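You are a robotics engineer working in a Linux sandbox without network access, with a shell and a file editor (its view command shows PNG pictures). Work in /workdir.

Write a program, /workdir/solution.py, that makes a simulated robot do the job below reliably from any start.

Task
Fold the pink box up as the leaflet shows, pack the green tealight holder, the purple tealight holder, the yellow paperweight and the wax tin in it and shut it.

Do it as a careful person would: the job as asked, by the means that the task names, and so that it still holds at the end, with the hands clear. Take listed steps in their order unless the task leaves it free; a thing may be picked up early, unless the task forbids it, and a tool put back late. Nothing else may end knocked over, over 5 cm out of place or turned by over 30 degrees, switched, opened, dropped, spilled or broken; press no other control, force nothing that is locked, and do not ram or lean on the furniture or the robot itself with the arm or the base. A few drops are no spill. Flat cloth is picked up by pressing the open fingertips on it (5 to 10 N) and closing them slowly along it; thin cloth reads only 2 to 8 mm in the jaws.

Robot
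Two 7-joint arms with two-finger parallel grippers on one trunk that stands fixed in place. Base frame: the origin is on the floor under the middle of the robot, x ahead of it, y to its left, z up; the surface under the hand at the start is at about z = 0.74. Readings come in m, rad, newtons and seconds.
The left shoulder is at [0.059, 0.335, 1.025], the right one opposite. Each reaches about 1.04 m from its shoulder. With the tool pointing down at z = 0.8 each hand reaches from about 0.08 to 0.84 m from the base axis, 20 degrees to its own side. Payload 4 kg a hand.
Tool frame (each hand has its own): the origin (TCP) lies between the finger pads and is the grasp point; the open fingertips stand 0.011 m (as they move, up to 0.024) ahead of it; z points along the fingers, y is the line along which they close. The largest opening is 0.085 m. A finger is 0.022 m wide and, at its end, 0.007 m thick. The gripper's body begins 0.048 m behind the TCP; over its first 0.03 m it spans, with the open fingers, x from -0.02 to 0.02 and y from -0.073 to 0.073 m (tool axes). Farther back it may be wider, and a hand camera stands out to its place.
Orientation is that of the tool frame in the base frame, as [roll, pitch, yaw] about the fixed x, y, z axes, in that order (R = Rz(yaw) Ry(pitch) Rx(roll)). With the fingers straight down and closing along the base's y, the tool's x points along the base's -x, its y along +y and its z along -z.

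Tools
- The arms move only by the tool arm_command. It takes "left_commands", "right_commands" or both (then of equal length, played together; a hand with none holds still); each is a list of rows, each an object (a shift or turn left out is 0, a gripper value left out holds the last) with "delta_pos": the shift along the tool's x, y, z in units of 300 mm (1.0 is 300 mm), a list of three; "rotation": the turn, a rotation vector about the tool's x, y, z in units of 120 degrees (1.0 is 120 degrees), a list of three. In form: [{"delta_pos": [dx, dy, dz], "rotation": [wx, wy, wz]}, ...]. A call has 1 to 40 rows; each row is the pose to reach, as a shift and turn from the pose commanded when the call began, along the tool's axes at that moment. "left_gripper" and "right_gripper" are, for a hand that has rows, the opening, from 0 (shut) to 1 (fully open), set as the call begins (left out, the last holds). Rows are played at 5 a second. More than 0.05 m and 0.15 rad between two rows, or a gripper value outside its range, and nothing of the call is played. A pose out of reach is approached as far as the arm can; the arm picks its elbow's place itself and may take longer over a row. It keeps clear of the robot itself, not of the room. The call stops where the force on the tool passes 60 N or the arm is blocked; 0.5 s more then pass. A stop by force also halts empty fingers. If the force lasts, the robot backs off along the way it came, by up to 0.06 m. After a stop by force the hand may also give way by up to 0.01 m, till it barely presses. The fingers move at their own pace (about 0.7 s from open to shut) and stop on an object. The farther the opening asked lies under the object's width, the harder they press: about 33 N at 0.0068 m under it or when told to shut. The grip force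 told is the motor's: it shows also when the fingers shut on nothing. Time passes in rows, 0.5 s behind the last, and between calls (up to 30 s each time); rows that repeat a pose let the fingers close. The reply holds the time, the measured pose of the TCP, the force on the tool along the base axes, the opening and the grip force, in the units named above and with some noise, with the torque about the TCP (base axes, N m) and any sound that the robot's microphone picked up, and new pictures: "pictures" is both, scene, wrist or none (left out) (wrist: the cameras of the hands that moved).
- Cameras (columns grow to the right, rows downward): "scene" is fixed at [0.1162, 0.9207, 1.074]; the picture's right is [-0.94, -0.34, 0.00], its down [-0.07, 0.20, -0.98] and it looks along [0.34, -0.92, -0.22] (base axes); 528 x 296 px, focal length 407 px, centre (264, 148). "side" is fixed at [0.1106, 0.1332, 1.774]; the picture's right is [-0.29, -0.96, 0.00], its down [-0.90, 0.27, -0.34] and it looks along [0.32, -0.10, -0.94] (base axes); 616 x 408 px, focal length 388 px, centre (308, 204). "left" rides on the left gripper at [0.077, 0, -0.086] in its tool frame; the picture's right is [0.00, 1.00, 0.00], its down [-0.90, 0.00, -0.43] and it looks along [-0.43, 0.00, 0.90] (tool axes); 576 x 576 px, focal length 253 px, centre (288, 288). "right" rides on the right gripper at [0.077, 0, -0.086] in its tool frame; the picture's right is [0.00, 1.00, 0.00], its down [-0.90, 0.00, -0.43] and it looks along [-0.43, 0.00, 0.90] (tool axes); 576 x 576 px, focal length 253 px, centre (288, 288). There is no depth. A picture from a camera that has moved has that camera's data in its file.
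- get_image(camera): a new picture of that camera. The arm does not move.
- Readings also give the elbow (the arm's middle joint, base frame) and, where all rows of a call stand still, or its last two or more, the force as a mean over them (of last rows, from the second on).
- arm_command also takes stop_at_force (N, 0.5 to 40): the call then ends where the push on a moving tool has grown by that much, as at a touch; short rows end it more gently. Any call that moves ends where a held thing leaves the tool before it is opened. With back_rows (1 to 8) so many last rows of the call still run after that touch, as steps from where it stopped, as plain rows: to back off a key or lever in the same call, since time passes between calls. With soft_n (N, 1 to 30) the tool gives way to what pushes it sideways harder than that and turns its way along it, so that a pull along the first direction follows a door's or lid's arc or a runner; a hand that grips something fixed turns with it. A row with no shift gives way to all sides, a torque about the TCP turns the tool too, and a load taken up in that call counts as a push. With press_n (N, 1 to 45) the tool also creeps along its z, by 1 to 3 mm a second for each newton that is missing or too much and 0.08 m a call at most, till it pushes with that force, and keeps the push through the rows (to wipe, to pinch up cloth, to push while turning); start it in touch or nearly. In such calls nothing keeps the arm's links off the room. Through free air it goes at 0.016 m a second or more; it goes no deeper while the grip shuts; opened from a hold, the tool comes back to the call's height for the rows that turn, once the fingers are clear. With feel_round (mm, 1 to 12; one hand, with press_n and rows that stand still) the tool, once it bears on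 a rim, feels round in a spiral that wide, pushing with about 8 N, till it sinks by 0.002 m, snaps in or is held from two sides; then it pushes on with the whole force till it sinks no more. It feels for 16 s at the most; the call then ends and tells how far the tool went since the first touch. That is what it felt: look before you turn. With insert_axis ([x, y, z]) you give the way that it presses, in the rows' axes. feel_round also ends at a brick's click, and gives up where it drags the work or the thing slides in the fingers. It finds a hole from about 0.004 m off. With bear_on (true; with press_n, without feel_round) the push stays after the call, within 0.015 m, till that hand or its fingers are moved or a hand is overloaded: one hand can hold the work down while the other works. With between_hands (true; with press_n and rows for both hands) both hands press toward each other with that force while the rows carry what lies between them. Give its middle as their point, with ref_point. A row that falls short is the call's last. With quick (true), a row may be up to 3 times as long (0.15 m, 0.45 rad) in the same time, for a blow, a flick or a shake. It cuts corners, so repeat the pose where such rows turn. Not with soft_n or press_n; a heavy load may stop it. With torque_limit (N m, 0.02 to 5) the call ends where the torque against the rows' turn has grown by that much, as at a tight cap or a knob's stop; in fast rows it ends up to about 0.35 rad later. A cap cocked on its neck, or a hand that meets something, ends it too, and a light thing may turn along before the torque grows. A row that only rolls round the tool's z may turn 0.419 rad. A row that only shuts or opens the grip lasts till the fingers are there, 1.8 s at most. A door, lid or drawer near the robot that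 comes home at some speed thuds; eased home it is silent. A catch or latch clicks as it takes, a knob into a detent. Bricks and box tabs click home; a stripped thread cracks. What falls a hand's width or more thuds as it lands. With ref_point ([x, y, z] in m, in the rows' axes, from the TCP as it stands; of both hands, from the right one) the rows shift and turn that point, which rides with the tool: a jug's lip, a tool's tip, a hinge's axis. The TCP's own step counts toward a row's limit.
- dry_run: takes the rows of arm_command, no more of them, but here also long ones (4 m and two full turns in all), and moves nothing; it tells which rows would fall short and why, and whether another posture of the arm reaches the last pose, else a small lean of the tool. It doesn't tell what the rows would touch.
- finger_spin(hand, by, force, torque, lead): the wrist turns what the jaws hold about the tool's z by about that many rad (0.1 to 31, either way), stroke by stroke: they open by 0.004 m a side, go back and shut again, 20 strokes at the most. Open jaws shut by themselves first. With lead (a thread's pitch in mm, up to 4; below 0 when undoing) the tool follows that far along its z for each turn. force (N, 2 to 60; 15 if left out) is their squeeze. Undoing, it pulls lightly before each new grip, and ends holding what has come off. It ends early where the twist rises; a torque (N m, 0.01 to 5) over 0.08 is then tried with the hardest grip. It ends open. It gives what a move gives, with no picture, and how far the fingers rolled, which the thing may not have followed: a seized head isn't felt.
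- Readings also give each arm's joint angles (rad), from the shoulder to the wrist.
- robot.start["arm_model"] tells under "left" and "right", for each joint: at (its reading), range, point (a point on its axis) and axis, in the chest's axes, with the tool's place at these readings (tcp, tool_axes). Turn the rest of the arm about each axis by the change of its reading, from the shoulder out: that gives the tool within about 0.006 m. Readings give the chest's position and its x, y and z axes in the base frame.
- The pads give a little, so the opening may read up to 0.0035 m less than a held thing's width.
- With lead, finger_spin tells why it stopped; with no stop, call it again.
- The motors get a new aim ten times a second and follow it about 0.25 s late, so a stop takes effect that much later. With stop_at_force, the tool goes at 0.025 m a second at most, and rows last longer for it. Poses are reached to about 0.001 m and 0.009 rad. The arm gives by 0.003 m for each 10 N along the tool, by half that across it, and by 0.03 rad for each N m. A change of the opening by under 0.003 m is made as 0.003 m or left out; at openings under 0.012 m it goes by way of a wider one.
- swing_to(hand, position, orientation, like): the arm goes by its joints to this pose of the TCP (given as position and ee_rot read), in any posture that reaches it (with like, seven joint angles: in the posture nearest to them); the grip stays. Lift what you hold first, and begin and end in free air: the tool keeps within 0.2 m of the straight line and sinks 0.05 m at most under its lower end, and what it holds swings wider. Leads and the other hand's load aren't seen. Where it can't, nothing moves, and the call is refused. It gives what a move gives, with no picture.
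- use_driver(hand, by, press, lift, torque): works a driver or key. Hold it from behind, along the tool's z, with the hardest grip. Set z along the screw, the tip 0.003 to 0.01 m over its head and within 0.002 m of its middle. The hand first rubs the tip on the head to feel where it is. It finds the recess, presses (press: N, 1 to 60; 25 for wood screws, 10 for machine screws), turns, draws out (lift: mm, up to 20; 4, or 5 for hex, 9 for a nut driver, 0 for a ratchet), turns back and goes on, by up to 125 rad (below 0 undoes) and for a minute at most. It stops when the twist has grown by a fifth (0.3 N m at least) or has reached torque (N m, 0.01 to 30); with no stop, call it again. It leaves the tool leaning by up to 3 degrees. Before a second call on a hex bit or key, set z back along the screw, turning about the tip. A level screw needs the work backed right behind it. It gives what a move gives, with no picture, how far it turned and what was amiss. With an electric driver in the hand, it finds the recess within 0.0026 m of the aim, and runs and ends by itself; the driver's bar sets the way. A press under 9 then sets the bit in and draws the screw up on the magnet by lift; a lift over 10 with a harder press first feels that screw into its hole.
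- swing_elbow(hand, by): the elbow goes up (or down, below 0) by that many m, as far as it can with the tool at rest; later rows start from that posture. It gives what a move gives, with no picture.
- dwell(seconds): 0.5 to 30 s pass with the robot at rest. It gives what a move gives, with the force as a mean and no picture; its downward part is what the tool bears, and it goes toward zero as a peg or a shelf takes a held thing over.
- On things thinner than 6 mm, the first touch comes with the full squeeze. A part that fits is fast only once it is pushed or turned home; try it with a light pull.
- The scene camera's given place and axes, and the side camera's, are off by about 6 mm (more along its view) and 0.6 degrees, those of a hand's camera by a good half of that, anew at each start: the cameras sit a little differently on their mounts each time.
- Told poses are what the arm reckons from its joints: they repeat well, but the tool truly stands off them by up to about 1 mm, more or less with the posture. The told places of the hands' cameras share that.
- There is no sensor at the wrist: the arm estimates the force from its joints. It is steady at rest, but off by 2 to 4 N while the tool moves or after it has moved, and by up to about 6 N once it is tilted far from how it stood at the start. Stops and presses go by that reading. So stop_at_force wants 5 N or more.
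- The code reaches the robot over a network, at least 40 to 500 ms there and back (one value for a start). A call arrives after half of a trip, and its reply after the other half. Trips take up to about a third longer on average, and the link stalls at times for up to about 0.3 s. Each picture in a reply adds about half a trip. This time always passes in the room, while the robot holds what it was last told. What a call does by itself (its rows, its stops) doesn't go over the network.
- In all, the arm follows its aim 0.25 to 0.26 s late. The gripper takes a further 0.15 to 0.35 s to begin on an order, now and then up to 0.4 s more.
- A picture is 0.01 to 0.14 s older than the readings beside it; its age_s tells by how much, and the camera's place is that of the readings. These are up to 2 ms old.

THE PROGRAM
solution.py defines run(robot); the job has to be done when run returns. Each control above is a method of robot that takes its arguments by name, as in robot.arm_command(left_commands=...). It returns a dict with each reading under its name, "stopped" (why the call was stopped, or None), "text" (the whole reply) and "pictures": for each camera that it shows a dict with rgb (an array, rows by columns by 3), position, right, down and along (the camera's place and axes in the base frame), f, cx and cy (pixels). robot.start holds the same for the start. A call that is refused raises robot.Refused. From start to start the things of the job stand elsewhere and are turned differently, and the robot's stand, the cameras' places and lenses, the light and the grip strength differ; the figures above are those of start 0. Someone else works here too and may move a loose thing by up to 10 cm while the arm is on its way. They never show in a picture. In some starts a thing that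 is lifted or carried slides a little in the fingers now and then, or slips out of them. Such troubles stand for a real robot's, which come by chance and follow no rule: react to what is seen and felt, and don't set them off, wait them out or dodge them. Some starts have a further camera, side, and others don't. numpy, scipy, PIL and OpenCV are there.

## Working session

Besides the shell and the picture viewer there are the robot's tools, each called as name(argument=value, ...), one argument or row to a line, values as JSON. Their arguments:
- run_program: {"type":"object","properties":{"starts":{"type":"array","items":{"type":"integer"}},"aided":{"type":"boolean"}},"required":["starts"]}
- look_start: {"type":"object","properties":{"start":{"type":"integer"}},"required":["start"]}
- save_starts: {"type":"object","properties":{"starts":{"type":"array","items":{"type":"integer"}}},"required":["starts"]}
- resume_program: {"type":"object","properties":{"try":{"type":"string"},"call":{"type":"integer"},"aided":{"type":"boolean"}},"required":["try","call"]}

Start 0 reads:
t: 0.0
left_position: [0.4773, 0.2602, 1.0735]
left_ee_rot: [3.142, 0.002, -3.142]
left_force: [0.0, 0.0, 0.0]
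left_ft_torque: [0.0, 0.0, 0.0]
left_opening: 0.0853
left_finger_force: 0.1
left_joint angles: [-0.134, 0.298, -0.41, 1.442, 0.119, 1.424, 2.864]
left_elbow: [0.179, 0.352, 1.4281]
right_position: [0.4494, -0.0948, 1.0816]
right_ee_rot: [-3.14, 0.0, -3.136]
right_force: [0.0, 0.0, 0.0]
right_ft_torque: [0.0, 0.0, 0.0]
right_opening: 0.0853
right_finger_force: 0.0
right_joint angles: [0.281, 0.375, -0.4, 1.309, 0.145, 1.485, 2.48]
right_elbow: [0.2082, -0.2929, 1.4169]
chest position: [-0.0001, -0.0, 1.0247]
chest axes: [[1.0, 0.0, 0.0], [0.0, 1.0, 0.0], [0.0, 0.0, 1.0]]
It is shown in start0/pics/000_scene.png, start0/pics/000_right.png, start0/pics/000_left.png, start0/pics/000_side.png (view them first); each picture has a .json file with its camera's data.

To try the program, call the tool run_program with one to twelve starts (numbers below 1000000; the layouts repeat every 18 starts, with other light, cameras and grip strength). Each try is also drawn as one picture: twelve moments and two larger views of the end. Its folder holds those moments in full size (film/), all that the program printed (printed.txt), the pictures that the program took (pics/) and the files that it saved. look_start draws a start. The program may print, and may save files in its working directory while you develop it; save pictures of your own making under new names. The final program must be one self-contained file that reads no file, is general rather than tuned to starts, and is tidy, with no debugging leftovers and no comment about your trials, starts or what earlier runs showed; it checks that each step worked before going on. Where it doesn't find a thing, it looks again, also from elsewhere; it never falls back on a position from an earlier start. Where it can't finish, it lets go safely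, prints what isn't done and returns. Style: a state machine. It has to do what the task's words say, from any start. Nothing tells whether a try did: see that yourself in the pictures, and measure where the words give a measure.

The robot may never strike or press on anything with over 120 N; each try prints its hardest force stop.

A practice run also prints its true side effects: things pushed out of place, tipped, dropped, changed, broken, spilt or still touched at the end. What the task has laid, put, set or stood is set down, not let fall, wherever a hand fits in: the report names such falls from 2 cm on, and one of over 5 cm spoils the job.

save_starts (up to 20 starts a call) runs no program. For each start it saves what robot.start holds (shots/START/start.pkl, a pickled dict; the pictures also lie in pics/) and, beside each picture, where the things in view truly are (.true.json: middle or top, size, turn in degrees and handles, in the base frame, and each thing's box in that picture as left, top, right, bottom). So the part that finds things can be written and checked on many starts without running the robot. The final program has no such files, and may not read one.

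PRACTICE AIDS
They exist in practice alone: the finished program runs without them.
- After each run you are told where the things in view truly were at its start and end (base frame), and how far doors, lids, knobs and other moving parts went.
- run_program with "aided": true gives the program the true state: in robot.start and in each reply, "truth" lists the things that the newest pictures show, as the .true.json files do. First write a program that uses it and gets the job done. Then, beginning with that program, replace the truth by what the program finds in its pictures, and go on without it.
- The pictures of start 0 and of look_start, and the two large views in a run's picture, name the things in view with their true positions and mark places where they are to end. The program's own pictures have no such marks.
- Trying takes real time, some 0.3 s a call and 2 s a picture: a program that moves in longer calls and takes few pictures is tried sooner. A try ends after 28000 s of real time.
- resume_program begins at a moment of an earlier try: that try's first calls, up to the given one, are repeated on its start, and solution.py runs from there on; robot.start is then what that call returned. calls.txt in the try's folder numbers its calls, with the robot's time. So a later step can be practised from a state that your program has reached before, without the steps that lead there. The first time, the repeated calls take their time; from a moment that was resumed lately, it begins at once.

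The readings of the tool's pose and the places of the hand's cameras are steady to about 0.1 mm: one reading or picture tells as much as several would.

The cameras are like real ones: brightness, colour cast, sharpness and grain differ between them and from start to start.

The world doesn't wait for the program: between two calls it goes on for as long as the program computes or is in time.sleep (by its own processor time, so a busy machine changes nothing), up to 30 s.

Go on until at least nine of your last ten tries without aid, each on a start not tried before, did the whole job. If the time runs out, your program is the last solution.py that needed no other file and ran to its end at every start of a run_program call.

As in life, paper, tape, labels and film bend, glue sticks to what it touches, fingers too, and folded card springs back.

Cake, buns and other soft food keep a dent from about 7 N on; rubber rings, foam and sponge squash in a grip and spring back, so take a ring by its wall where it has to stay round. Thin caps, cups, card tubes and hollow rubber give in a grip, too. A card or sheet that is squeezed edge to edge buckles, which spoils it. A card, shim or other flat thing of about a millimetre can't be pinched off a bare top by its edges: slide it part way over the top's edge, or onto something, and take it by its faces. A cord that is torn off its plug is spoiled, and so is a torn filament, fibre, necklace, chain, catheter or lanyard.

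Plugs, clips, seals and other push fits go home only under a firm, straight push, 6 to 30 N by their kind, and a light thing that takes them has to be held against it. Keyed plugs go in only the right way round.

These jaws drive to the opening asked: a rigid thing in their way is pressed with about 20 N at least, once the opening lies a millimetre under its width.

```bash
cd /workdir; ls -laR . | head -100; for f in start0/pics/*.json; do echo $f; cat $f; echo; done; nproc; free -g; python3 --version
```

```text
.:
total 16
drwxr-xr-x  4 agent agent 4096 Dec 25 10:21 .
drwxr-xr-x 22 root  root  4096 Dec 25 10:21 ..
drwxr-xr-x  2 agent agent 4096 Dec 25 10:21 pics
drwxr-xr-x  3 agent agent 4096 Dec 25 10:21 start0

./pics:
total 8
drwxr-xr-x 2 agent agent 4096 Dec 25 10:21 .
drwxr-xr-x 4 agent agent 4096 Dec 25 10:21 ..

./start0:
total 12
drwxr-xr-x 3 agent agent 4096 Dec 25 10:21 .
drwxr-xr-x 4 agent agent 4096 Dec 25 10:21 ..
drwxr-xr-x 2 agent agent 4096 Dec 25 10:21 pics

./start0/pics:
total 1684
drwxr-xr-x 2 agent agent   4096 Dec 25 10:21 .
drwxr-xr-x 3 agent agent   4096 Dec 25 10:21 ..
-rw-r--r-- 1 agent agent    196 Jan  1  1970 000_left.json
-rw-r--r-- 1 agent agent 535356 Jan  1  1970 000_left.png
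-rw-r--r-- 1 agent agent    198 Jan  1  1970 000_right.json
-rw-r--r-- 1 agent agent 456341 Jan  1  1970 000_right.png
-rw-r--r-- 1 agent agent    196 Jan  1  1970 000_scene.json
-rw-r--r-- 1 agent agent 236475 Jan  1  1970 000_scene.png
-rw-r--r-- 1 agent agent    193 Jan  1  1970 000_side.json
-rw-r--r-- 1 agent agent 465145 Jan  1  1970 000_side.png
start0/pics/000_left.json
{"position": [0.4004, 0.2607, 1.1591], "right": [0.0002, 1.0, -0.0007], "down": [0.9012, 0.0001, 0.4334], "along": [0.4334, -0.0007, -0.9012], "f": 253.3, "cx": 288.0, "cy": 288.0, "age_s": 0.051}
start0/pics/000_right.json
{"position": [0.3724, -0.0942, 1.1674], "right": [-0.0056, 1.0, -0.0029], "down": [0.9019, 0.0063, 0.4319], "along": [0.4319, -0.0002, -0.9019], "f": 253.3, "cx": 288.0, "cy": 288.0, "age_s": 0.044}
start0/pics/000_scene.json
{"position": [0.1162, 0.9207, 1.074], "right": [-0.9392, -0.3434, 0.0], "down": [-0.0748, 0.2047, -0.976], "along": [0.3351, -0.9166, -0.218], "f": 406.6, "cx": 264.0, "cy": 148.0, "age_s": 0.069}
start0/pics/000_side.json
{"position": [0.1106, 0.1332, 1.774], "right": [-0.2866, -0.958, 0.0], "down": [-0.9023, 0.27, -0.3361], "along": [0.322, -0.0963, -0.9418], "f": 387.9, "cx": 308.0, "cy": 204.0, "age_s": 0.06}
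2
               total        used        free      shared  buff/cache   available
Mem:               3           0           3           0           0           3
Swap:              0           0           0
Python 3.13.15
```

View /workdir/start0/pics/000_scene.png

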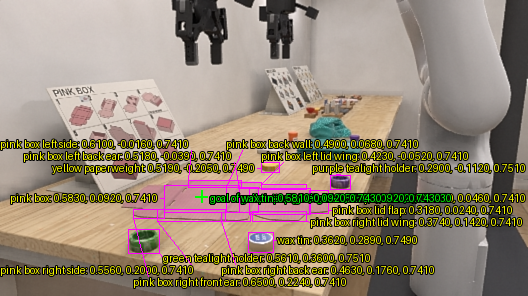

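View /workdir/start0/pics/000_side.png

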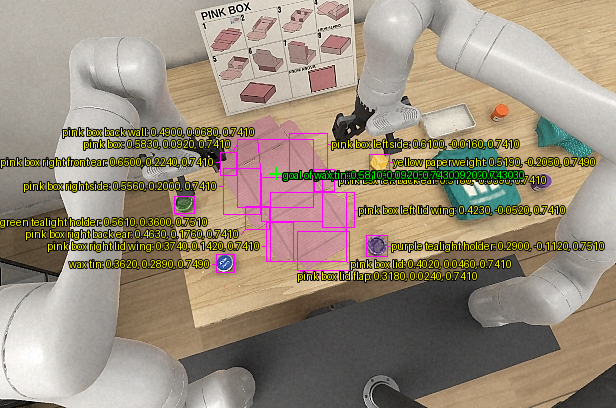

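View /workdir/start0/pics/000_left.png

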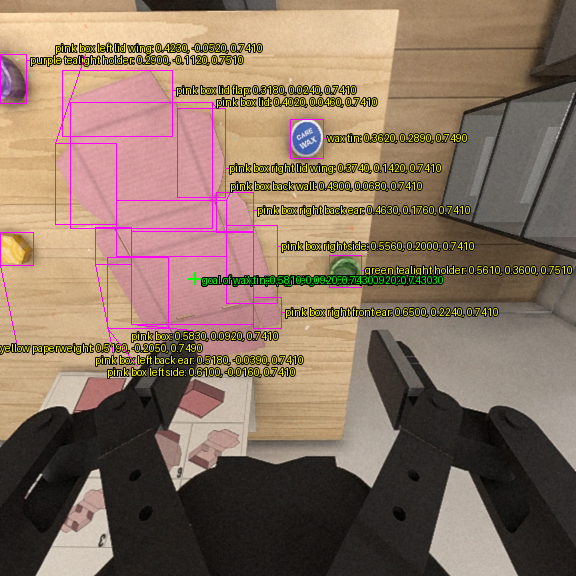

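View /workdir/start0/pics/000_right.png

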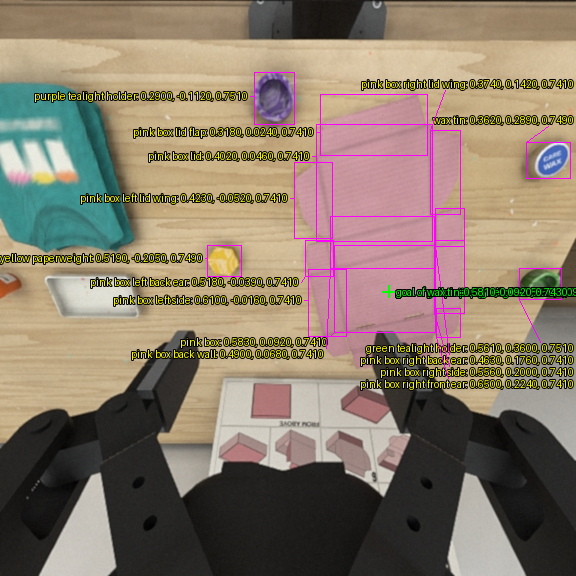

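save_starts(
  starts=[0,1,2,3,4,5,6,7,8,9,10,11,12,13,14,15,16,17],
)

```text
shots/0: start.pkl, pics/000_scene.true.json, pics/000_right.true.json, pics/000_left.true.json, pics/000_side.true.json
shots/1: start.pkl, pics/000_scene.true.json, pics/000_right.true.json, pics/000_left.true.json, pics/000_side.true.json
shots/2: start.pkl, pics/000_scene.true.json, pics/000_right.true.json, pics/000_left.true.json, pics/000_side.true.json
shots/3: start.pkl, pics/000_scene.true.json, pics/000_right.true.json, pics/000_left.true.json, pics/000_side.true.json
shots/4: start.pkl, pics/000_scene.true.json, pics/000_right.true.json, pics/000_left.true.json, pics/000_side.true.json
shots/5: start.pkl, pics/000_scene.true.json, pics/000_right.true.json, pics/000_left.true.json, pics/000_side.true.json
shots/6: start.pkl, pics/000_scene.true.json, pics/000_right.true.json, pics/000_left.true.json, pics/000_side.true.json
shots/7: start.pkl, pics/000_scene.true.json, pics/000_right.true.json, pics/000_left.true.json, pics/000_side.true.json
shots/8: start.pkl, pics/000_scene.true.json, pics/000_right.true.json, pics/000_left.true.json, pics/000_side.true.json
shots/9: start.pkl, pics/000_scene.true.json, pics/000_right.true.json, pics/000_left.true.json, pics/000_side.true.json
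shots/10: start.pkl, pics/000_scene.true.json, pics/000_right.true.json, pics/000_left.true.json, pics/000_side.true.json
shots/11: start.pkl, pics/000_scene.true.json, pics/000_right.true.json, pics/000_left.true.json, pics/000_side.true.json
shots/12: start.pkl, pics/000_scene.true.json, pics/000_right.true.json, pics/000_left.true.json, pics/000_side.true.json
shots/13: start.pkl, pics/000_scene.true.json, pics/000_right.true.json, pics/000_left.true.json, pics/000_side.true.json
shots/14: start.pkl, pics/000_scene.true.json, pics/000_right.true.json, pics/000_left.true.json, pics/000_side.true.json
shots/15: start.pkl, pics/000_scene.true.json, pics/000_right.true.json, pics/000_left.true.json, pics/000_side.true.json
shots/16: start.pkl, pics/000_scene.true.json, pics/000_right.true.json, pics/000_left.true.json, pics/000_side.true.json
shots/17: start.pkl, pics/000_scene.true.json, pics/000_right.true.json, pics/000_left.true.json, pics/000_side.true.json
```

```bash
cd /workdir; ls shots/0 shots/0/pics; cat shots/0/pics/000_side.true.json; echo; python3 -c "
import pickle
s=pickle.load(open('shots/0/start.pkl','rb'))
for k,v in s.items():
    if k=='pictures':
        for c,p in v.items(): print(c,{a:(b if a!='rgb' else b.shape) for a,b in p.items()})
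    else: print(k,v)
"; pip list 2>/dev/null
```

```text
shots/0:
pics
start.pkl

shots/0/pics:
000_left.json
000_left.png
000_left.true.json
000_right.json
000_right.png
000_right.true.json
000_scene.json
000_scene.png
000_scene.true.json
000_side.json
000_side.png
000_side.true.json
{"time_s": 0.0, "things": [{"name": "pink box", "centre": [0.583, 0.092, 0.741], "size": [0.173, 0.143, 0.003], "yaw": 104.0, "tilt": 0, "foot_top_z": [0.74, 0.743], "box": [237, 139, 313, 207]}, {"name": "green tealight holder", "centre": [0.561, 0.36, 0.751], "size": [0.052, 0.052, 0.022], "yaw": -7.0, "tilt": 0, "foot_top_z": [0.74, 0.762], "box": [174, 196, 194, 213]}, {"name": "pink box inside", "top": [0.581, 0.092, 0.743], "size": [0.146, 0.106], "yaw": 104.0}, {"name": "purple tealight holder", "centre": [0.29, -0.112, 0.751], "size": [0.052, 0.052, 0.022], "yaw": -128.0, "tilt": 0, "foot_top_z": [0.74, 0.762], "box": [366, 235, 387, 256]}, {"name": "yellow paperweight", "centre": [0.519, -0.205, 0.749], "size": [0.056, 0.048, 0.018], "yaw": -38.0, "tilt": 0, "foot_top_z": [0.74, 0.758], "box": [369, 154, 389, 172]}, {"name": "wax tin", "centre": [0.362, 0.289, 0.749], "size": [0.046, 0.046, 0.018], "yaw": 115.0, "tilt": 0, "foot_top_z": [0.74, 0.758], "box": [216, 254, 234, 272]}, {"name": "pink box right back ear", "centre": [0.463, 0.176, 0.741], "handles": [[0.444, 0.167, 0.741]], "moves": "turns", "axis": [-0.25, 0.97, 0.0], "pivot": [0.489, 0.183, 0.741], "now": 0.0, "shut_open": [90.0, 0.0], "box": [245, 206, 269, 229]}, {"name": "pink box left lid wing", "centre": [0.423, -0.052, 0.741], "handles": [[0.416, -0.069, 0.741]], "moves": "turns", "axis": [-0.97, -0.25, 0.0], "pivot": [0.422, -0.034, 0.741], "now": 0.0, "shut_open": [90.0, 0.0], "box": [322, 192, 354, 227]}, {"name":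 "pink box right side", "centre": [0.556, 0.2, 0.741], "moves": "turns", "axis": [0.97, 0.25, 0.0], "pivot": [0.562, 0.176, 0.741], "now": 0.0, "shut_open": [90.0, 0.0], "box": [223, 168, 260, 214]}, {"name": "pink box left back ear", "centre": [0.518, -0.039, 0.741], "handles": [[0.495, -0.035, 0.741]], "moves": "turns", "axis": [-0.25, 0.97, 0.0], "pivot": [0.545, -0.033, 0.741], "now": 0.0, "shut_open": [90.0, 0.0], "box": [314, 169, 334, 191]}, {"name": "pink box right lid wing", "centre": [0.374, 0.142, 0.741], "handles": [[0.359, 0.154, 0.741]], "moves": "turns", "axis": [0.97, 0.25, 0.0], "pivot": [0.381, 0.125, 0.741], "now": 0.0, "shut_open": [90.0, 0.0], "box": [266, 222, 293, 261]}, {"name": "pink box lid", "centre": [0.402, 0.046, 0.741], "moves": "turns", "axis": [-0.25, 0.97, 0.0], "pivot": [0.466, 0.062, 0.741], "now": 0.0, "shut_open": [90.0, 0.0], "box": [270, 192, 346, 261]}, {"name": "pink box right front ear", "centre": [0.65, 0.224, 0.741], "handles": [[0.673, 0.225, 0.741]], "moves": "turns", "axis": [0.25, -0.97, 0.0], "pivot": [0.621, 0.217, 0.741], "now": -0.0, "shut_open": [90.0, 0.0], "box": [220, 152, 236, 175]}, {"name": "pink box back wall", "centre": [0.49, 0.068, 0.741], "moves": "turns", "axis": [-0.25, 0.97, 0.0], "pivot": [0.514, 0.074, 0.741], "now": -0.0, "shut_open": [90.0, 0.0], "box": [261, 177, 322, 221]}, {"name": "pink box lid flap", "centre": [0.318, 0.024, 0.741], "handles": [[0.305, 0.021, 0.741]], "moves": "turns", "axis": [-0.25, 0.97, 0.0], "pivot": [0.337, 0.029, 0.741], "now": 0.0, "shut_open": [90.0, 0.0], "box": [297, 231, 349, 270]}, {"name": "pink box left side", "centre": [0.61, -0.016, 0.741], "moves": "turns", "axis": [-0.97, -0.25, 0.0], "pivot": [0.604, 0.008, 0.741], "now": 0.0, "shut_open": [90.0, 0.0], "box":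 [289, 133, 327, 176]}]}
stopped None
text t: 0.0
left_position: [0.4773, 0.2602, 1.0735]
left_ee_rot: [3.142, 0.002, -3.142]
left_force: [0.0, 0.0, 0.0]
left_ft_torque: [0.0, 0.0, 0.0]
left_opening: 0.0853
left_finger_force: 0.1
left_joint angles: [-0.134, 0.298, -0.41, 1.442, 0.119, 1.424, 2.864]
left_elbow: [0.179, 0.352, 1.4281]
right_position: [0.4494, -0.0948, 1.0816]
right_ee_rot: [-3.14, 0.0, -3.136]
right_force: [0.0, 0.0, 0.0]
right_ft_torque: [0.0, 0.0, 0.0]
right_opening: 0.0853
right_finger_force: 0.0
right_joint angles: [0.281, 0.375, -0.4, 1.309, 0.145, 1.485, 2.48]
right_elbow: [0.2082, -0.2929, 1.4169]
chest position: [-0.0001, -0.0, 1.0247]
chest axes: [[1.0, 0.0, 0.0], [0.0, 1.0, 0.0], [0.0, 0.0, 1.0]]
t 0.0
left_position [0.4773, 0.2602, 1.0735]
left_ee_rot [3.142, 0.002, -3.142]
left_force [0.0, 0.0, 0.0]
left_ft_torque [0.0, 0.0, 0.0]
left_opening 0.0853
left_finger_force 0.1
left_joint angles [-0.134, 0.298, -0.41, 1.442, 0.119, 1.424, 2.864]
left_elbow [0.179, 0.352, 1.4281]
right_position [0.4494, -0.0948, 1.0816]
right_ee_rot [-3.14, 0.0, -3.136]
right_force [0.0, 0.0, 0.0]
right_ft_torque [0.0, 0.0, 0.0]
right_opening 0.0853
right_finger_force 0.0
right_joint angles [0.281, 0.375, -0.4, 1.309, 0.145, 1.485, 2.48]
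right_elbow [0.2082, -0.2929, 1.4169]
chest position [-0.0001, -0.0, 1.0247]
chest axes [[1.0, 0.0, 0.0], [0.0, 1.0, 0.0], [0.0, 0.0, 1.0]]
scene {'position': array([0.1162, 0.9207, 1.074 ]), 'right': array([-0.9392, -0.3434,  0.    ]), 'down': array([-0.0748,  0.2047, -0.976 ]), 'along': array([ 0.3351, -0.9166, -0.218 ]), 'f': 406.6, 'cx': 264.0, 'cy': 148.0, 'age_s': 0.069, 'rgb': (296, 528, 3)}
right {'position': array([ 0.3724, -0.0942,  1.1674]), 'right': array([-0.0056,  1.    , -0.0029]), 'down': array([0.9019, 0.0063, 0.4319]), 'along': array([ 4.319e-01, -2.000e-04, -9.019e-01]), 'f': 253.3, 'cx': 288.0, 'cy': 288.0, 'age_s': 0.044, 'rgb': (576, 576, 3)}
left {'position': array([0.4004, 0.2607, 1.1591]), 'right': array([ 2.e-04,  1.e+00, -7.e-04]), 'down': array([9.012e-01, 1.000e-04, 4.334e-01]), 'along': array([ 4.334e-01, -7.000e-04, -9.012e-01]), 'f': 253.3, 'cx': 288.0, 'cy': 288.0, 'age_s': 0.051, 'rgb': (576, 576, 3)}
side {'position': array([0.1106, 0.1332, 1.774 ]), 'right': array([-0.2866, -0.958 ,  0.    ]), 'down': array([-0.9023,  0.27  , -0.3361]), 'along': array([ 0.322 , -0.0963, -0.9418]), 'f': 387.9, 'cx': 308.0, 'cy': 204.0, 'age_s': 0.06, 'rgb': (408, 616, 3)}
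arm_model {'left': {'at': [-0.13352, 0.2981, -0.4105, 1.44234, 0.11921, 1.42384, 2.86374], 'range': [[-3.05433, 3.05433], [-2.19911, 2.19911], [-3.05433, 3.05433], [0.03491, 2.53073], [-3.05433, 3.05433], [-2.04204, 2.04204], [-3.05433, 3.05433]], 'point': [[0.06, 0.33, -0.1284], [0.0593, 0.3353, 0.0], [0.1197, 0.3499, 0.2011], [0.1793, 0.352, 0.403], [0.376, 0.2893, 0.3735], [0.4767, 0.2604, 0.3582], [0.477, 0.2602, 0.1908]], 'axis': [[0.0, 0.0, -1.0], [-0.1331, 0.9911, 0.0], [0.2911, 0.0391, 0.9559], [0.2559, 0.9596, -0.1172], [0.9515, -0.2715, -0.1447], [0.2744, 0.9616, 0.0005], [0.0018, 0.0001, -1.0]], 'slides': [False, False, False, False, False, False, False], 'tcp': [0.4772, 0.2602, 0.0487], 'tool_axes': [[-1.0, 0.0001, -0.0018], [0.0001, 1.0, 0.0001], [0.0018, 0.0001, -1.0]]}, 'right': {'at': [0.28135, 0.37542, -0.39898, 1.30935, 0.14504, 1.48597, 2.47959], 'range': [[-3.05433, 3.05433], [-2.19911, 2.19911], [-3.05433, 3.05433], [0.03491, 2.53073], [-3.05433, 3.05433], [-2.04204, 2.04204], [-3.05433, 3.05433]], 'point': [[0.06, -0.33, -0.1284], [0.0615, -0.3352, 0.0], [0.1374, -0.3199, 0.1957], [0.2076, -0.2935, 0.3924], [0.3668, -0.1599, 0.3754], [0.4496, -0.0944, 0.3663], [0.4495, -0.0946, 0.1988]], 'axis': [[0.0, 0.0, 1.0], [-0.2776, 0.9607, 0.0], [-0.3522, -0.1018, -0.9304], [-0.6031, 0.7849, 0.1424], [-0.7824, -0.6168, 0.0859], [-0.6192, 0.7853, -0.0016], [0.0, 0.002, 1.0]], 'slides': [False, False, False, False, False, False, False], 'tcp': [0.4495, -0.0949, 0.0568], 'tool_axes': [[-1.0, -0.0057, 0.0], [-0.0057, 1.0, -0.002], [0.0, -0.002, -1.0]]}}
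```

```bash
cd /workdir; mkdir -p dev; python3 -c "
import sys, importlib
for m in ['numpy','scipy','PIL','cv2','matplotlib','mujoco','skimage','sklearn','torch']:
    try:
        print(m, importlib.import_module(m).__version__)
    except Exception as e: print(m,'no')
"
python3 -c "
from PIL import Image
im=Image.open('shots/0/pics/000_side.png').crop((185,0,370,125)).resize((1480,1000),Image.LANCZOS); im.save('dev/a.png')
im=Image.open('shots/0/pics/000_side.png').crop((170,100,420,290)).resize((1250,950),Image.LANCZOS); im.save('dev/b.png')
"
```

```text
numpy 2.3.5
scipy 1.16.1
PIL 12.3.0
cv2 4.12.0
matplotlib no
mujoco 3.10.0
skimage no
sklearn no
torch no
```

View /workdir/dev/a.png

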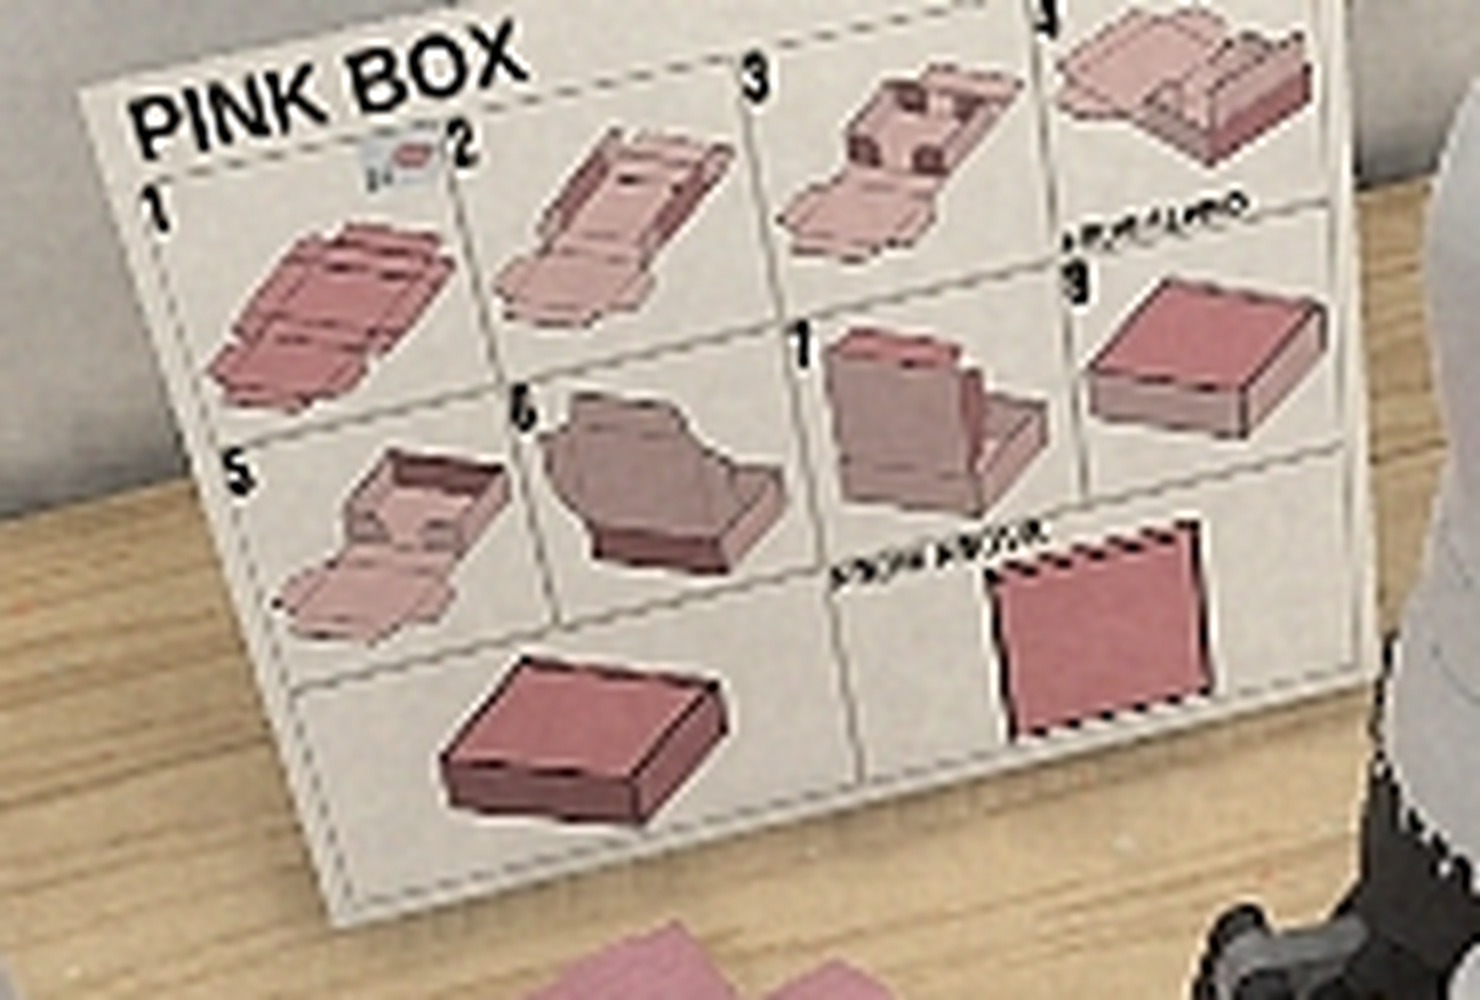

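View /workdir/dev/b.png

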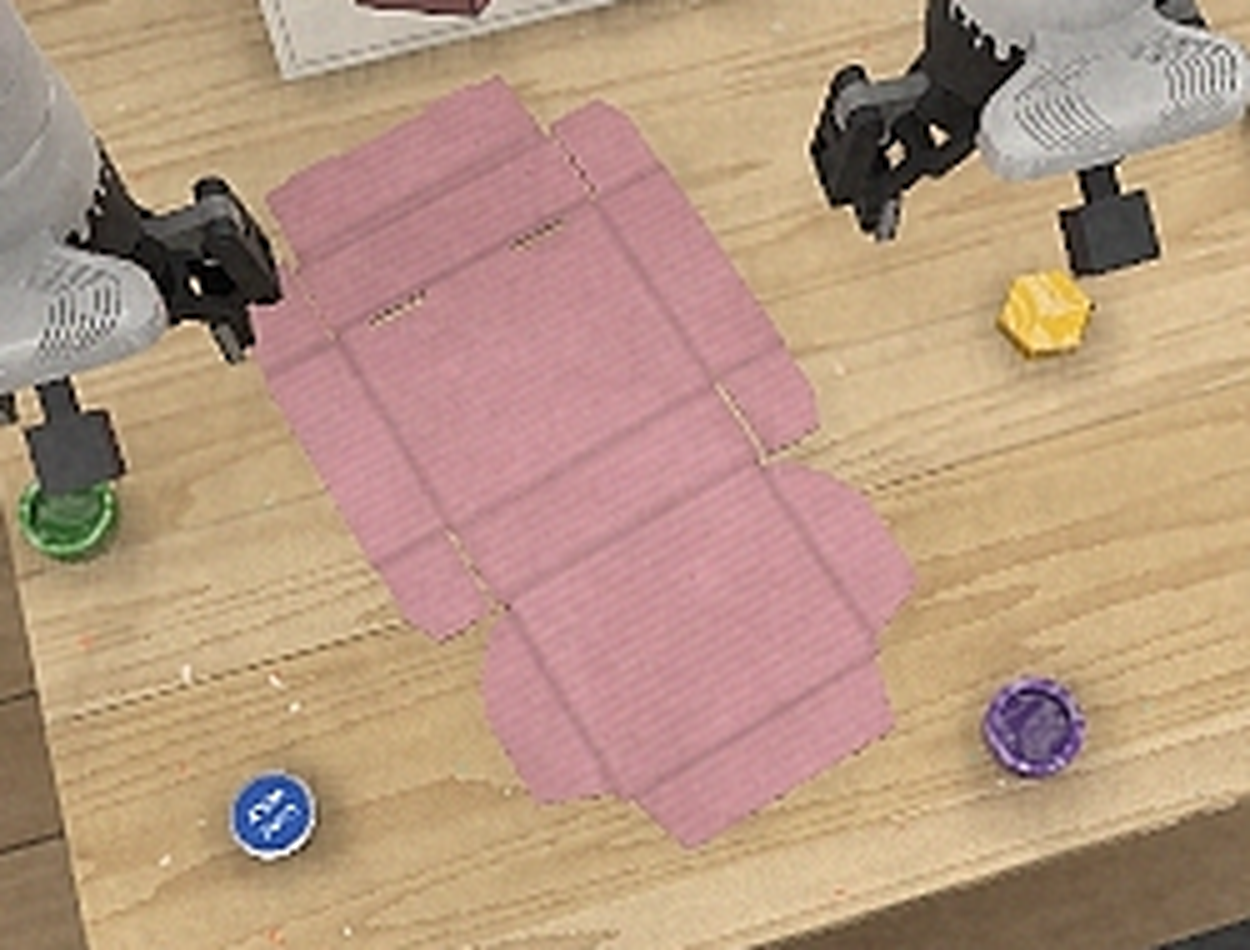

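```bash
cd /workdir; python3 -c "
from PIL import Image
import glob,os
ims=[]
W=Image.new('RGB',(616*3,408*3))
for k in range(2):
    for i in range(9):
        W.paste(Image.open(f'shots/{k*9+i}/pics/000_side.png'),((i%3)*616,(i//3)*408))
    W.save(f'dev/side{k}.png')
"
python3 - <<'E'
import json,glob,pickle
for s in range(18):
    T={}
    for f in glob.glob(f'/workdir/shots/{s}/pics/*.true.json'):
        for t in json.load(open(f))['things']: T[t['name']]=t
    st=pickle.load(open(f'/workdir/shots/{s}/start.pkl','rb'))
    print(s, st['left_position'], st['right_position'], st['chest position'])
    for n,t in T.items():
        if 'size' in t: print('   ',n,t.get('centre',t.get('top')),t['size'],t['yaw'])
E
```

```text
0 [0.4773, 0.2602, 1.0735] [0.4494, -0.0948, 1.0816] [-0.0001, -0.0, 1.0247]
    pink box [0.583, 0.092, 0.741] [0.173, 0.143, 0.003] 104.0
    green tealight holder [0.561, 0.36, 0.751] [0.052, 0.052, 0.022] -7.0
    pink box inside [0.581, 0.092, 0.743] [0.146, 0.106] 104.0
    purple tealight holder [0.29, -0.112, 0.751] [0.052, 0.052, 0.022] -128.0
    yellow paperweight [0.519, -0.205, 0.749] [0.056, 0.048, 0.018] -38.0
    wax tin [0.362, 0.289, 0.749] [0.046, 0.046, 0.018] 115.0
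1 [0.537, 0.0837, 0.9748] [0.44, -0.3194, 1.0671] [-0.0001, -0.0001, 1.0249]
    pink box [0.383, -0.089, 0.741] [0.173, 0.143, 0.003] -72.0
    green tealight holder [0.327, 0.182, 0.751] [0.052, 0.052, 0.022] -39.0
    pink box inside [0.385, -0.089, 0.743] [0.146, 0.106] -72.0
    purple tealight holder [0.329, -0.328, 0.751] [0.052, 0.052, 0.022] -175.0
    yellow paperweight [0.472, -0.32, 0.749] [0.056, 0.048, 0.018] -117.0
    wax tin [0.45, 0.141, 0.749] [0.046, 0.046, 0.018] 143.0
2 [0.5424, 0.0349, 1.079] [0.5449, -0.3321, 1.0106] [0.0001, -0.0001, 1.0248]
    pink box [0.41, -0.066, 0.741] [0.173, 0.143, 0.003] -101.0
    green tealight holder [0.596, 0.108, 0.751] [0.052, 0.052, 0.022] -48.0
    pink box inside [0.412, -0.067, 0.743] [0.146, 0.106] -101.0
    purple tealight holder [0.511, -0.382, 0.751] [0.052, 0.052, 0.022] -146.0
    yellow paperweight [0.322, -0.398, 0.749] [0.056, 0.048, 0.018] -61.0
    wax tin [0.29, 0.157, 0.749] [0.046, 0.046, 0.018] 48.0
    white tray [0.589, -0.6, 0.749] [0.15, 0.085, 0.018] -90.0
3 [0.4894, 0.2365, 1.0372] [0.4413, -0.1294, 1.0758] [0.0001, -0.0002, 1.0249]
    pink box [0.441, 0.016, 0.741] [0.173, 0.143, 0.003] -95.0
    green tealight holder [0.397, 0.287, 0.751] [0.052, 0.052, 0.022] -60.0
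    pink box inside [0.443, 0.015, 0.743] [0.146, 0.106] -95.0
    purple tealight holder [0.4, -0.26, 0.751] [0.052, 0.052, 0.022] -172.0
    yellow paperweight [0.619, -0.171, 0.749] [0.056, 0.048, 0.018] -21.0
    wax tin [0.53, 0.224, 0.749] [0.046, 0.046, 0.018] -11.0
4 [0.4098, 0.2087, 1.0812] [0.4386, -0.1377, 1.0564] [0.0001, -0.0, 1.0249]
    pink box [0.522, -0.041, 0.741] [0.173, 0.143, 0.003] -92.0
    green tealight holder [0.361, 0.232, 0.751] [0.052, 0.052, 0.022] 54.0
    pink box inside [0.523, -0.041, 0.743] [0.146, 0.106] -92.0
    purple tealight holder [0.314, 0.109, 0.751] [0.052, 0.052, 0.022] 137.0
    yellow paperweight [0.422, -0.221, 0.749] [0.056, 0.048, 0.018] 98.0
    wax tin [0.505, 0.168, 0.749] [0.046, 0.046, 0.018] -121.0
5 [0.4765, 0.2608, 1.0628] [0.5298, -0.1175, 0.9915] [0.0002, 0.0002, 1.0249]
    pink box [0.513, 0.056, 0.741] [0.173, 0.143, 0.003] -75.0
    green tealight holder [0.431, 0.304, 0.751] [0.052, 0.052, 0.022] -132.0
    pink box inside [0.515, 0.057, 0.743] [0.146, 0.106] -75.0
    purple tealight holder [0.432, -0.241, 0.751] [0.052, 0.052, 0.022] 61.0
    yellow paperweight [0.435, -0.161, 0.749] [0.056, 0.048, 0.018] -2.0
    wax tin [0.646, 0.323, 0.749] [0.046, 0.046, 0.018] -146.0
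6 [0.5113, 0.1838, 1.0056] [0.4932, -0.2278, 0.9825] [0.0001, -0.0001, 1.0247]
    pink box [0.405, -0.029, 0.741] [0.173, 0.143, 0.003] -61.0
    green tealight holder [0.435, 0.271, 0.751] [0.052, 0.052, 0.022] -18.0
    pink box inside [0.407, -0.028, 0.743] [0.146, 0.106] -61.0
    purple tealight holder [0.412, -0.259, 0.751] [0.052, 0.052, 0.022] -124.0
    yellow paperweight [0.544, -0.21, 0.749] [0.056, 0.048, 0.018] -105.0
    wax tin [0.321, 0.171, 0.749] [0.046, 0.046, 0.018] 40.0
7 [0.4766, 0.2622, 1.0259] [0.5166, -0.17, 1.0328] [-0.0002, 0.0, 1.0248]
    pink box [0.427, 0.036, 0.741] [0.173, 0.143, 0.003] -103.0
    green tealight holder [0.514, 0.244, 0.751] [0.052, 0.052, 0.022] 124.0
    pink box inside [0.429, 0.035, 0.743] [0.146, 0.106] -103.0
    purple tealight holder [0.476, -0.268, 0.751] [0.052, 0.052, 0.022] -67.0
    yellow paperweight [0.383, -0.204, 0.749] [0.056, 0.048, 0.018] 157.0
    wax tin [0.367, 0.279, 0.749] [0.046, 0.046, 0.018] -1.0
8 [0.4202, 0.1873, 1.0716] [0.4852, -0.245, 1.0202] [0.0001, -0.0, 1.025]
    pink box [0.51, 0.003, 0.741] [0.173, 0.143, 0.003] -108.0
    green tealight holder [0.661, 0.201, 0.751] [0.052, 0.052, 0.022] 130.0
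    pink box inside [0.511, 0.002, 0.743] [0.146, 0.106] -108.0
    purple tealight holder [0.577, -0.246, 0.751] [0.052, 0.052, 0.022] 63.0
    yellow paperweight [0.475, -0.351, 0.749] [0.056, 0.048, 0.018] -47.0
    wax tin [0.474, 0.231, 0.749] [0.046, 0.046, 0.018] 161.0
9 [0.5365, 0.3247, 0.9736] [0.4383, -0.1371, 1.0799] [-0.0001, -0.0, 1.025]
    pink box [0.483, 0.058, 0.741] [0.173, 0.143, 0.003] -77.0
    green tealight holder [0.397, 0.323, 0.751] [0.052, 0.052, 0.022] -176.0
    pink box inside [0.485, 0.058, 0.743] [0.146, 0.106] -77.0
    purple tealight holder [0.321, -0.124, 0.751] [0.052, 0.052, 0.022] -72.0
    yellow paperweight [0.443, -0.169, 0.749] [0.056, 0.048, 0.018] -160.0
    wax tin [0.4, 0.241, 0.749] [0.046, 0.046, 0.018] 48.0
10 [0.4852, 0.2452, 1.0495] [0.4241, -0.179, 1.0695] [0.0001, -0.0002, 1.0247]
    pink box [0.507, 0.036, 0.741] [0.173, 0.143, 0.003] -84.0
    green tealight holder [0.431, 0.244, 0.751] [0.052, 0.052, 0.022] 161.0
    pink box inside [0.509, 0.036, 0.743] [0.146, 0.106] -84.0
    purple tealight holder [0.62, -0.221, 0.751] [0.052, 0.052, 0.022] -137.0
    yellow paperweight [0.516, -0.297, 0.749] [0.056, 0.048, 0.018] -167.0
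    wax tin [0.579, 0.263, 0.749] [0.046, 0.046, 0.018] 124.0
11 [0.4981, 0.2173, 0.9969] [0.5103, -0.1851, 1.0492] [0.0, -0.0001, 1.0247]
    pink box [0.493, -0.002, 0.741] [0.173, 0.143, 0.003] -71.0
    green tealight holder [0.379, 0.303, 0.751] [0.052, 0.052, 0.022] 111.0
    pink box inside [0.494, -0.002, 0.743] [0.146, 0.106] -71.0
    purple tealight holder [0.698, -0.126, 0.751] [0.052, 0.052, 0.022] -175.0
    yellow paperweight [0.651, -0.269, 0.749] [0.056, 0.048, 0.018] -55.0
    wax tin [0.512, 0.288, 0.749] [0.046, 0.046, 0.018] -155.0
12 [0.4881, 0.2393, 1.0294] [0.4705, -0.2723, 1.0694] [-0.0001, 0.0, 1.0246]
    pink box [0.565, -0.034, 0.741] [0.173, 0.143, 0.003] -43.0
    green tealight holder [0.388, 0.23, 0.751] [0.052, 0.052, 0.022] -157.0
    pink box inside [0.566, -0.033, 0.743] [0.146, 0.106] -43.0
    purple tealight holder [0.829, -0.171, 0.751] [0.052, 0.052, 0.022] 38.0
    yellow paperweight [0.651, -0.186, 0.749] [0.056, 0.048, 0.018] -83.0
    wax tin [0.445, 0.1, 0.749] [0.046, 0.046, 0.018] -133.0
13 [0.4977, 0.2182, 1.0226] [0.507, -0.1951, 0.9806] [-0.0001, -0.0, 1.0249]
    pink box [0.486, 0.017, 0.741] [0.173, 0.143, 0.003] -104.0
    green tealight holder [0.58, 0.227, 0.751] [0.052, 0.052, 0.022] 88.0
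    pink box inside [0.487, 0.017, 0.743] [0.146, 0.106] -104.0
    purple tealight holder [0.454, -0.193, 0.751] [0.052, 0.052, 0.022] 41.0
    yellow paperweight [0.48, -0.286, 0.749] [0.056, 0.048, 0.018] 71.0
    wax tin [0.356, 0.223, 0.749] [0.046, 0.046, 0.018] -65.0
14 [0.5008, 0.2115, 1.0316] [0.5109, -0.1859, 1.0183] [0.0001, -0.0, 1.0248]
    pink box [0.502, -0.031, 0.741] [0.173, 0.143, 0.003] -60.0
    green tealight holder [0.398, 0.167, 0.751] [0.052, 0.052, 0.022] -14.0
    pink box inside [0.503, -0.03, 0.743] [0.146, 0.106] -60.0
    purple tealight holder [0.297, -0.167, 0.751] [0.052, 0.052, 0.022] 61.0
    yellow paperweight [0.44, -0.296, 0.749] [0.056, 0.048, 0.018] -14.0
    wax tin [0.548, 0.276, 0.749] [0.046, 0.046, 0.018] 170.0
15 [0.4908, 0.2336, 0.9985] [0.4783, -0.2579, 1.0499] [-0.0001, 0.0001, 1.0248]
    pink box [0.578, 0.003, 0.741] [0.173, 0.143, 0.003] -51.0
    green tealight holder [0.419, 0.12, 0.751] [0.052, 0.052, 0.022] -158.0
    pink box inside [0.579, 0.005, 0.743] [0.146, 0.106] -51.0
    purple tealight holder [0.774, -0.147, 0.751] [0.052, 0.052, 0.022] -26.0
    yellow paperweight [0.743, -0.251, 0.749] [0.056, 0.048, 0.018] -99.0
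    wax tin [0.445, 0.229, 0.749] [0.046, 0.046, 0.018] 24.0
16 [0.5044, 0.2021, 0.9863] [0.5115, -0.1846, 0.9832] [-0.0001, -0.0001, 1.0248]
    pink box [0.379, -0.018, 0.741] [0.173, 0.143, 0.003] -78.0
    green tealight holder [0.386, 0.251, 0.751] [0.052, 0.052, 0.022] -91.0
    pink box inside [0.38, -0.018, 0.743] [0.146, 0.106] -78.0
    purple tealight holder [0.32, -0.228, 0.751] [0.052, 0.052, 0.022] 24.0
    yellow paperweight [0.538, -0.285, 0.749] [0.056, 0.048, 0.018] 35.0
    wax tin [0.522, 0.274, 0.749] [0.046, 0.046, 0.018] 165.0
17 [0.427, 0.1702, 1.0779] [0.4795, -0.2548, 1.0133] [0.0001, 0.0001, 1.0247]
    pink box [0.443, -0.035, 0.741] [0.173, 0.143, 0.003] -88.0
    green tealight holder [0.702, 0.163, 0.751] [0.052, 0.052, 0.022] -57.0
    pink box inside [0.444, -0.035, 0.743] [0.146, 0.106] -88.0
    purple tealight holder [0.342, -0.276, 0.751] [0.052, 0.052, 0.022] 19.0
    yellow paperweight [0.496, -0.208, 0.749] [0.056, 0.048, 0.018] -26.0
    wax tin [0.51, 0.189, 0.749] [0.046, 0.046, 0.018] 103.0
    folded teal t-shirt [0.449, -0.491, 0.75] [0.189, 0.229, 0.021] -91.0
```

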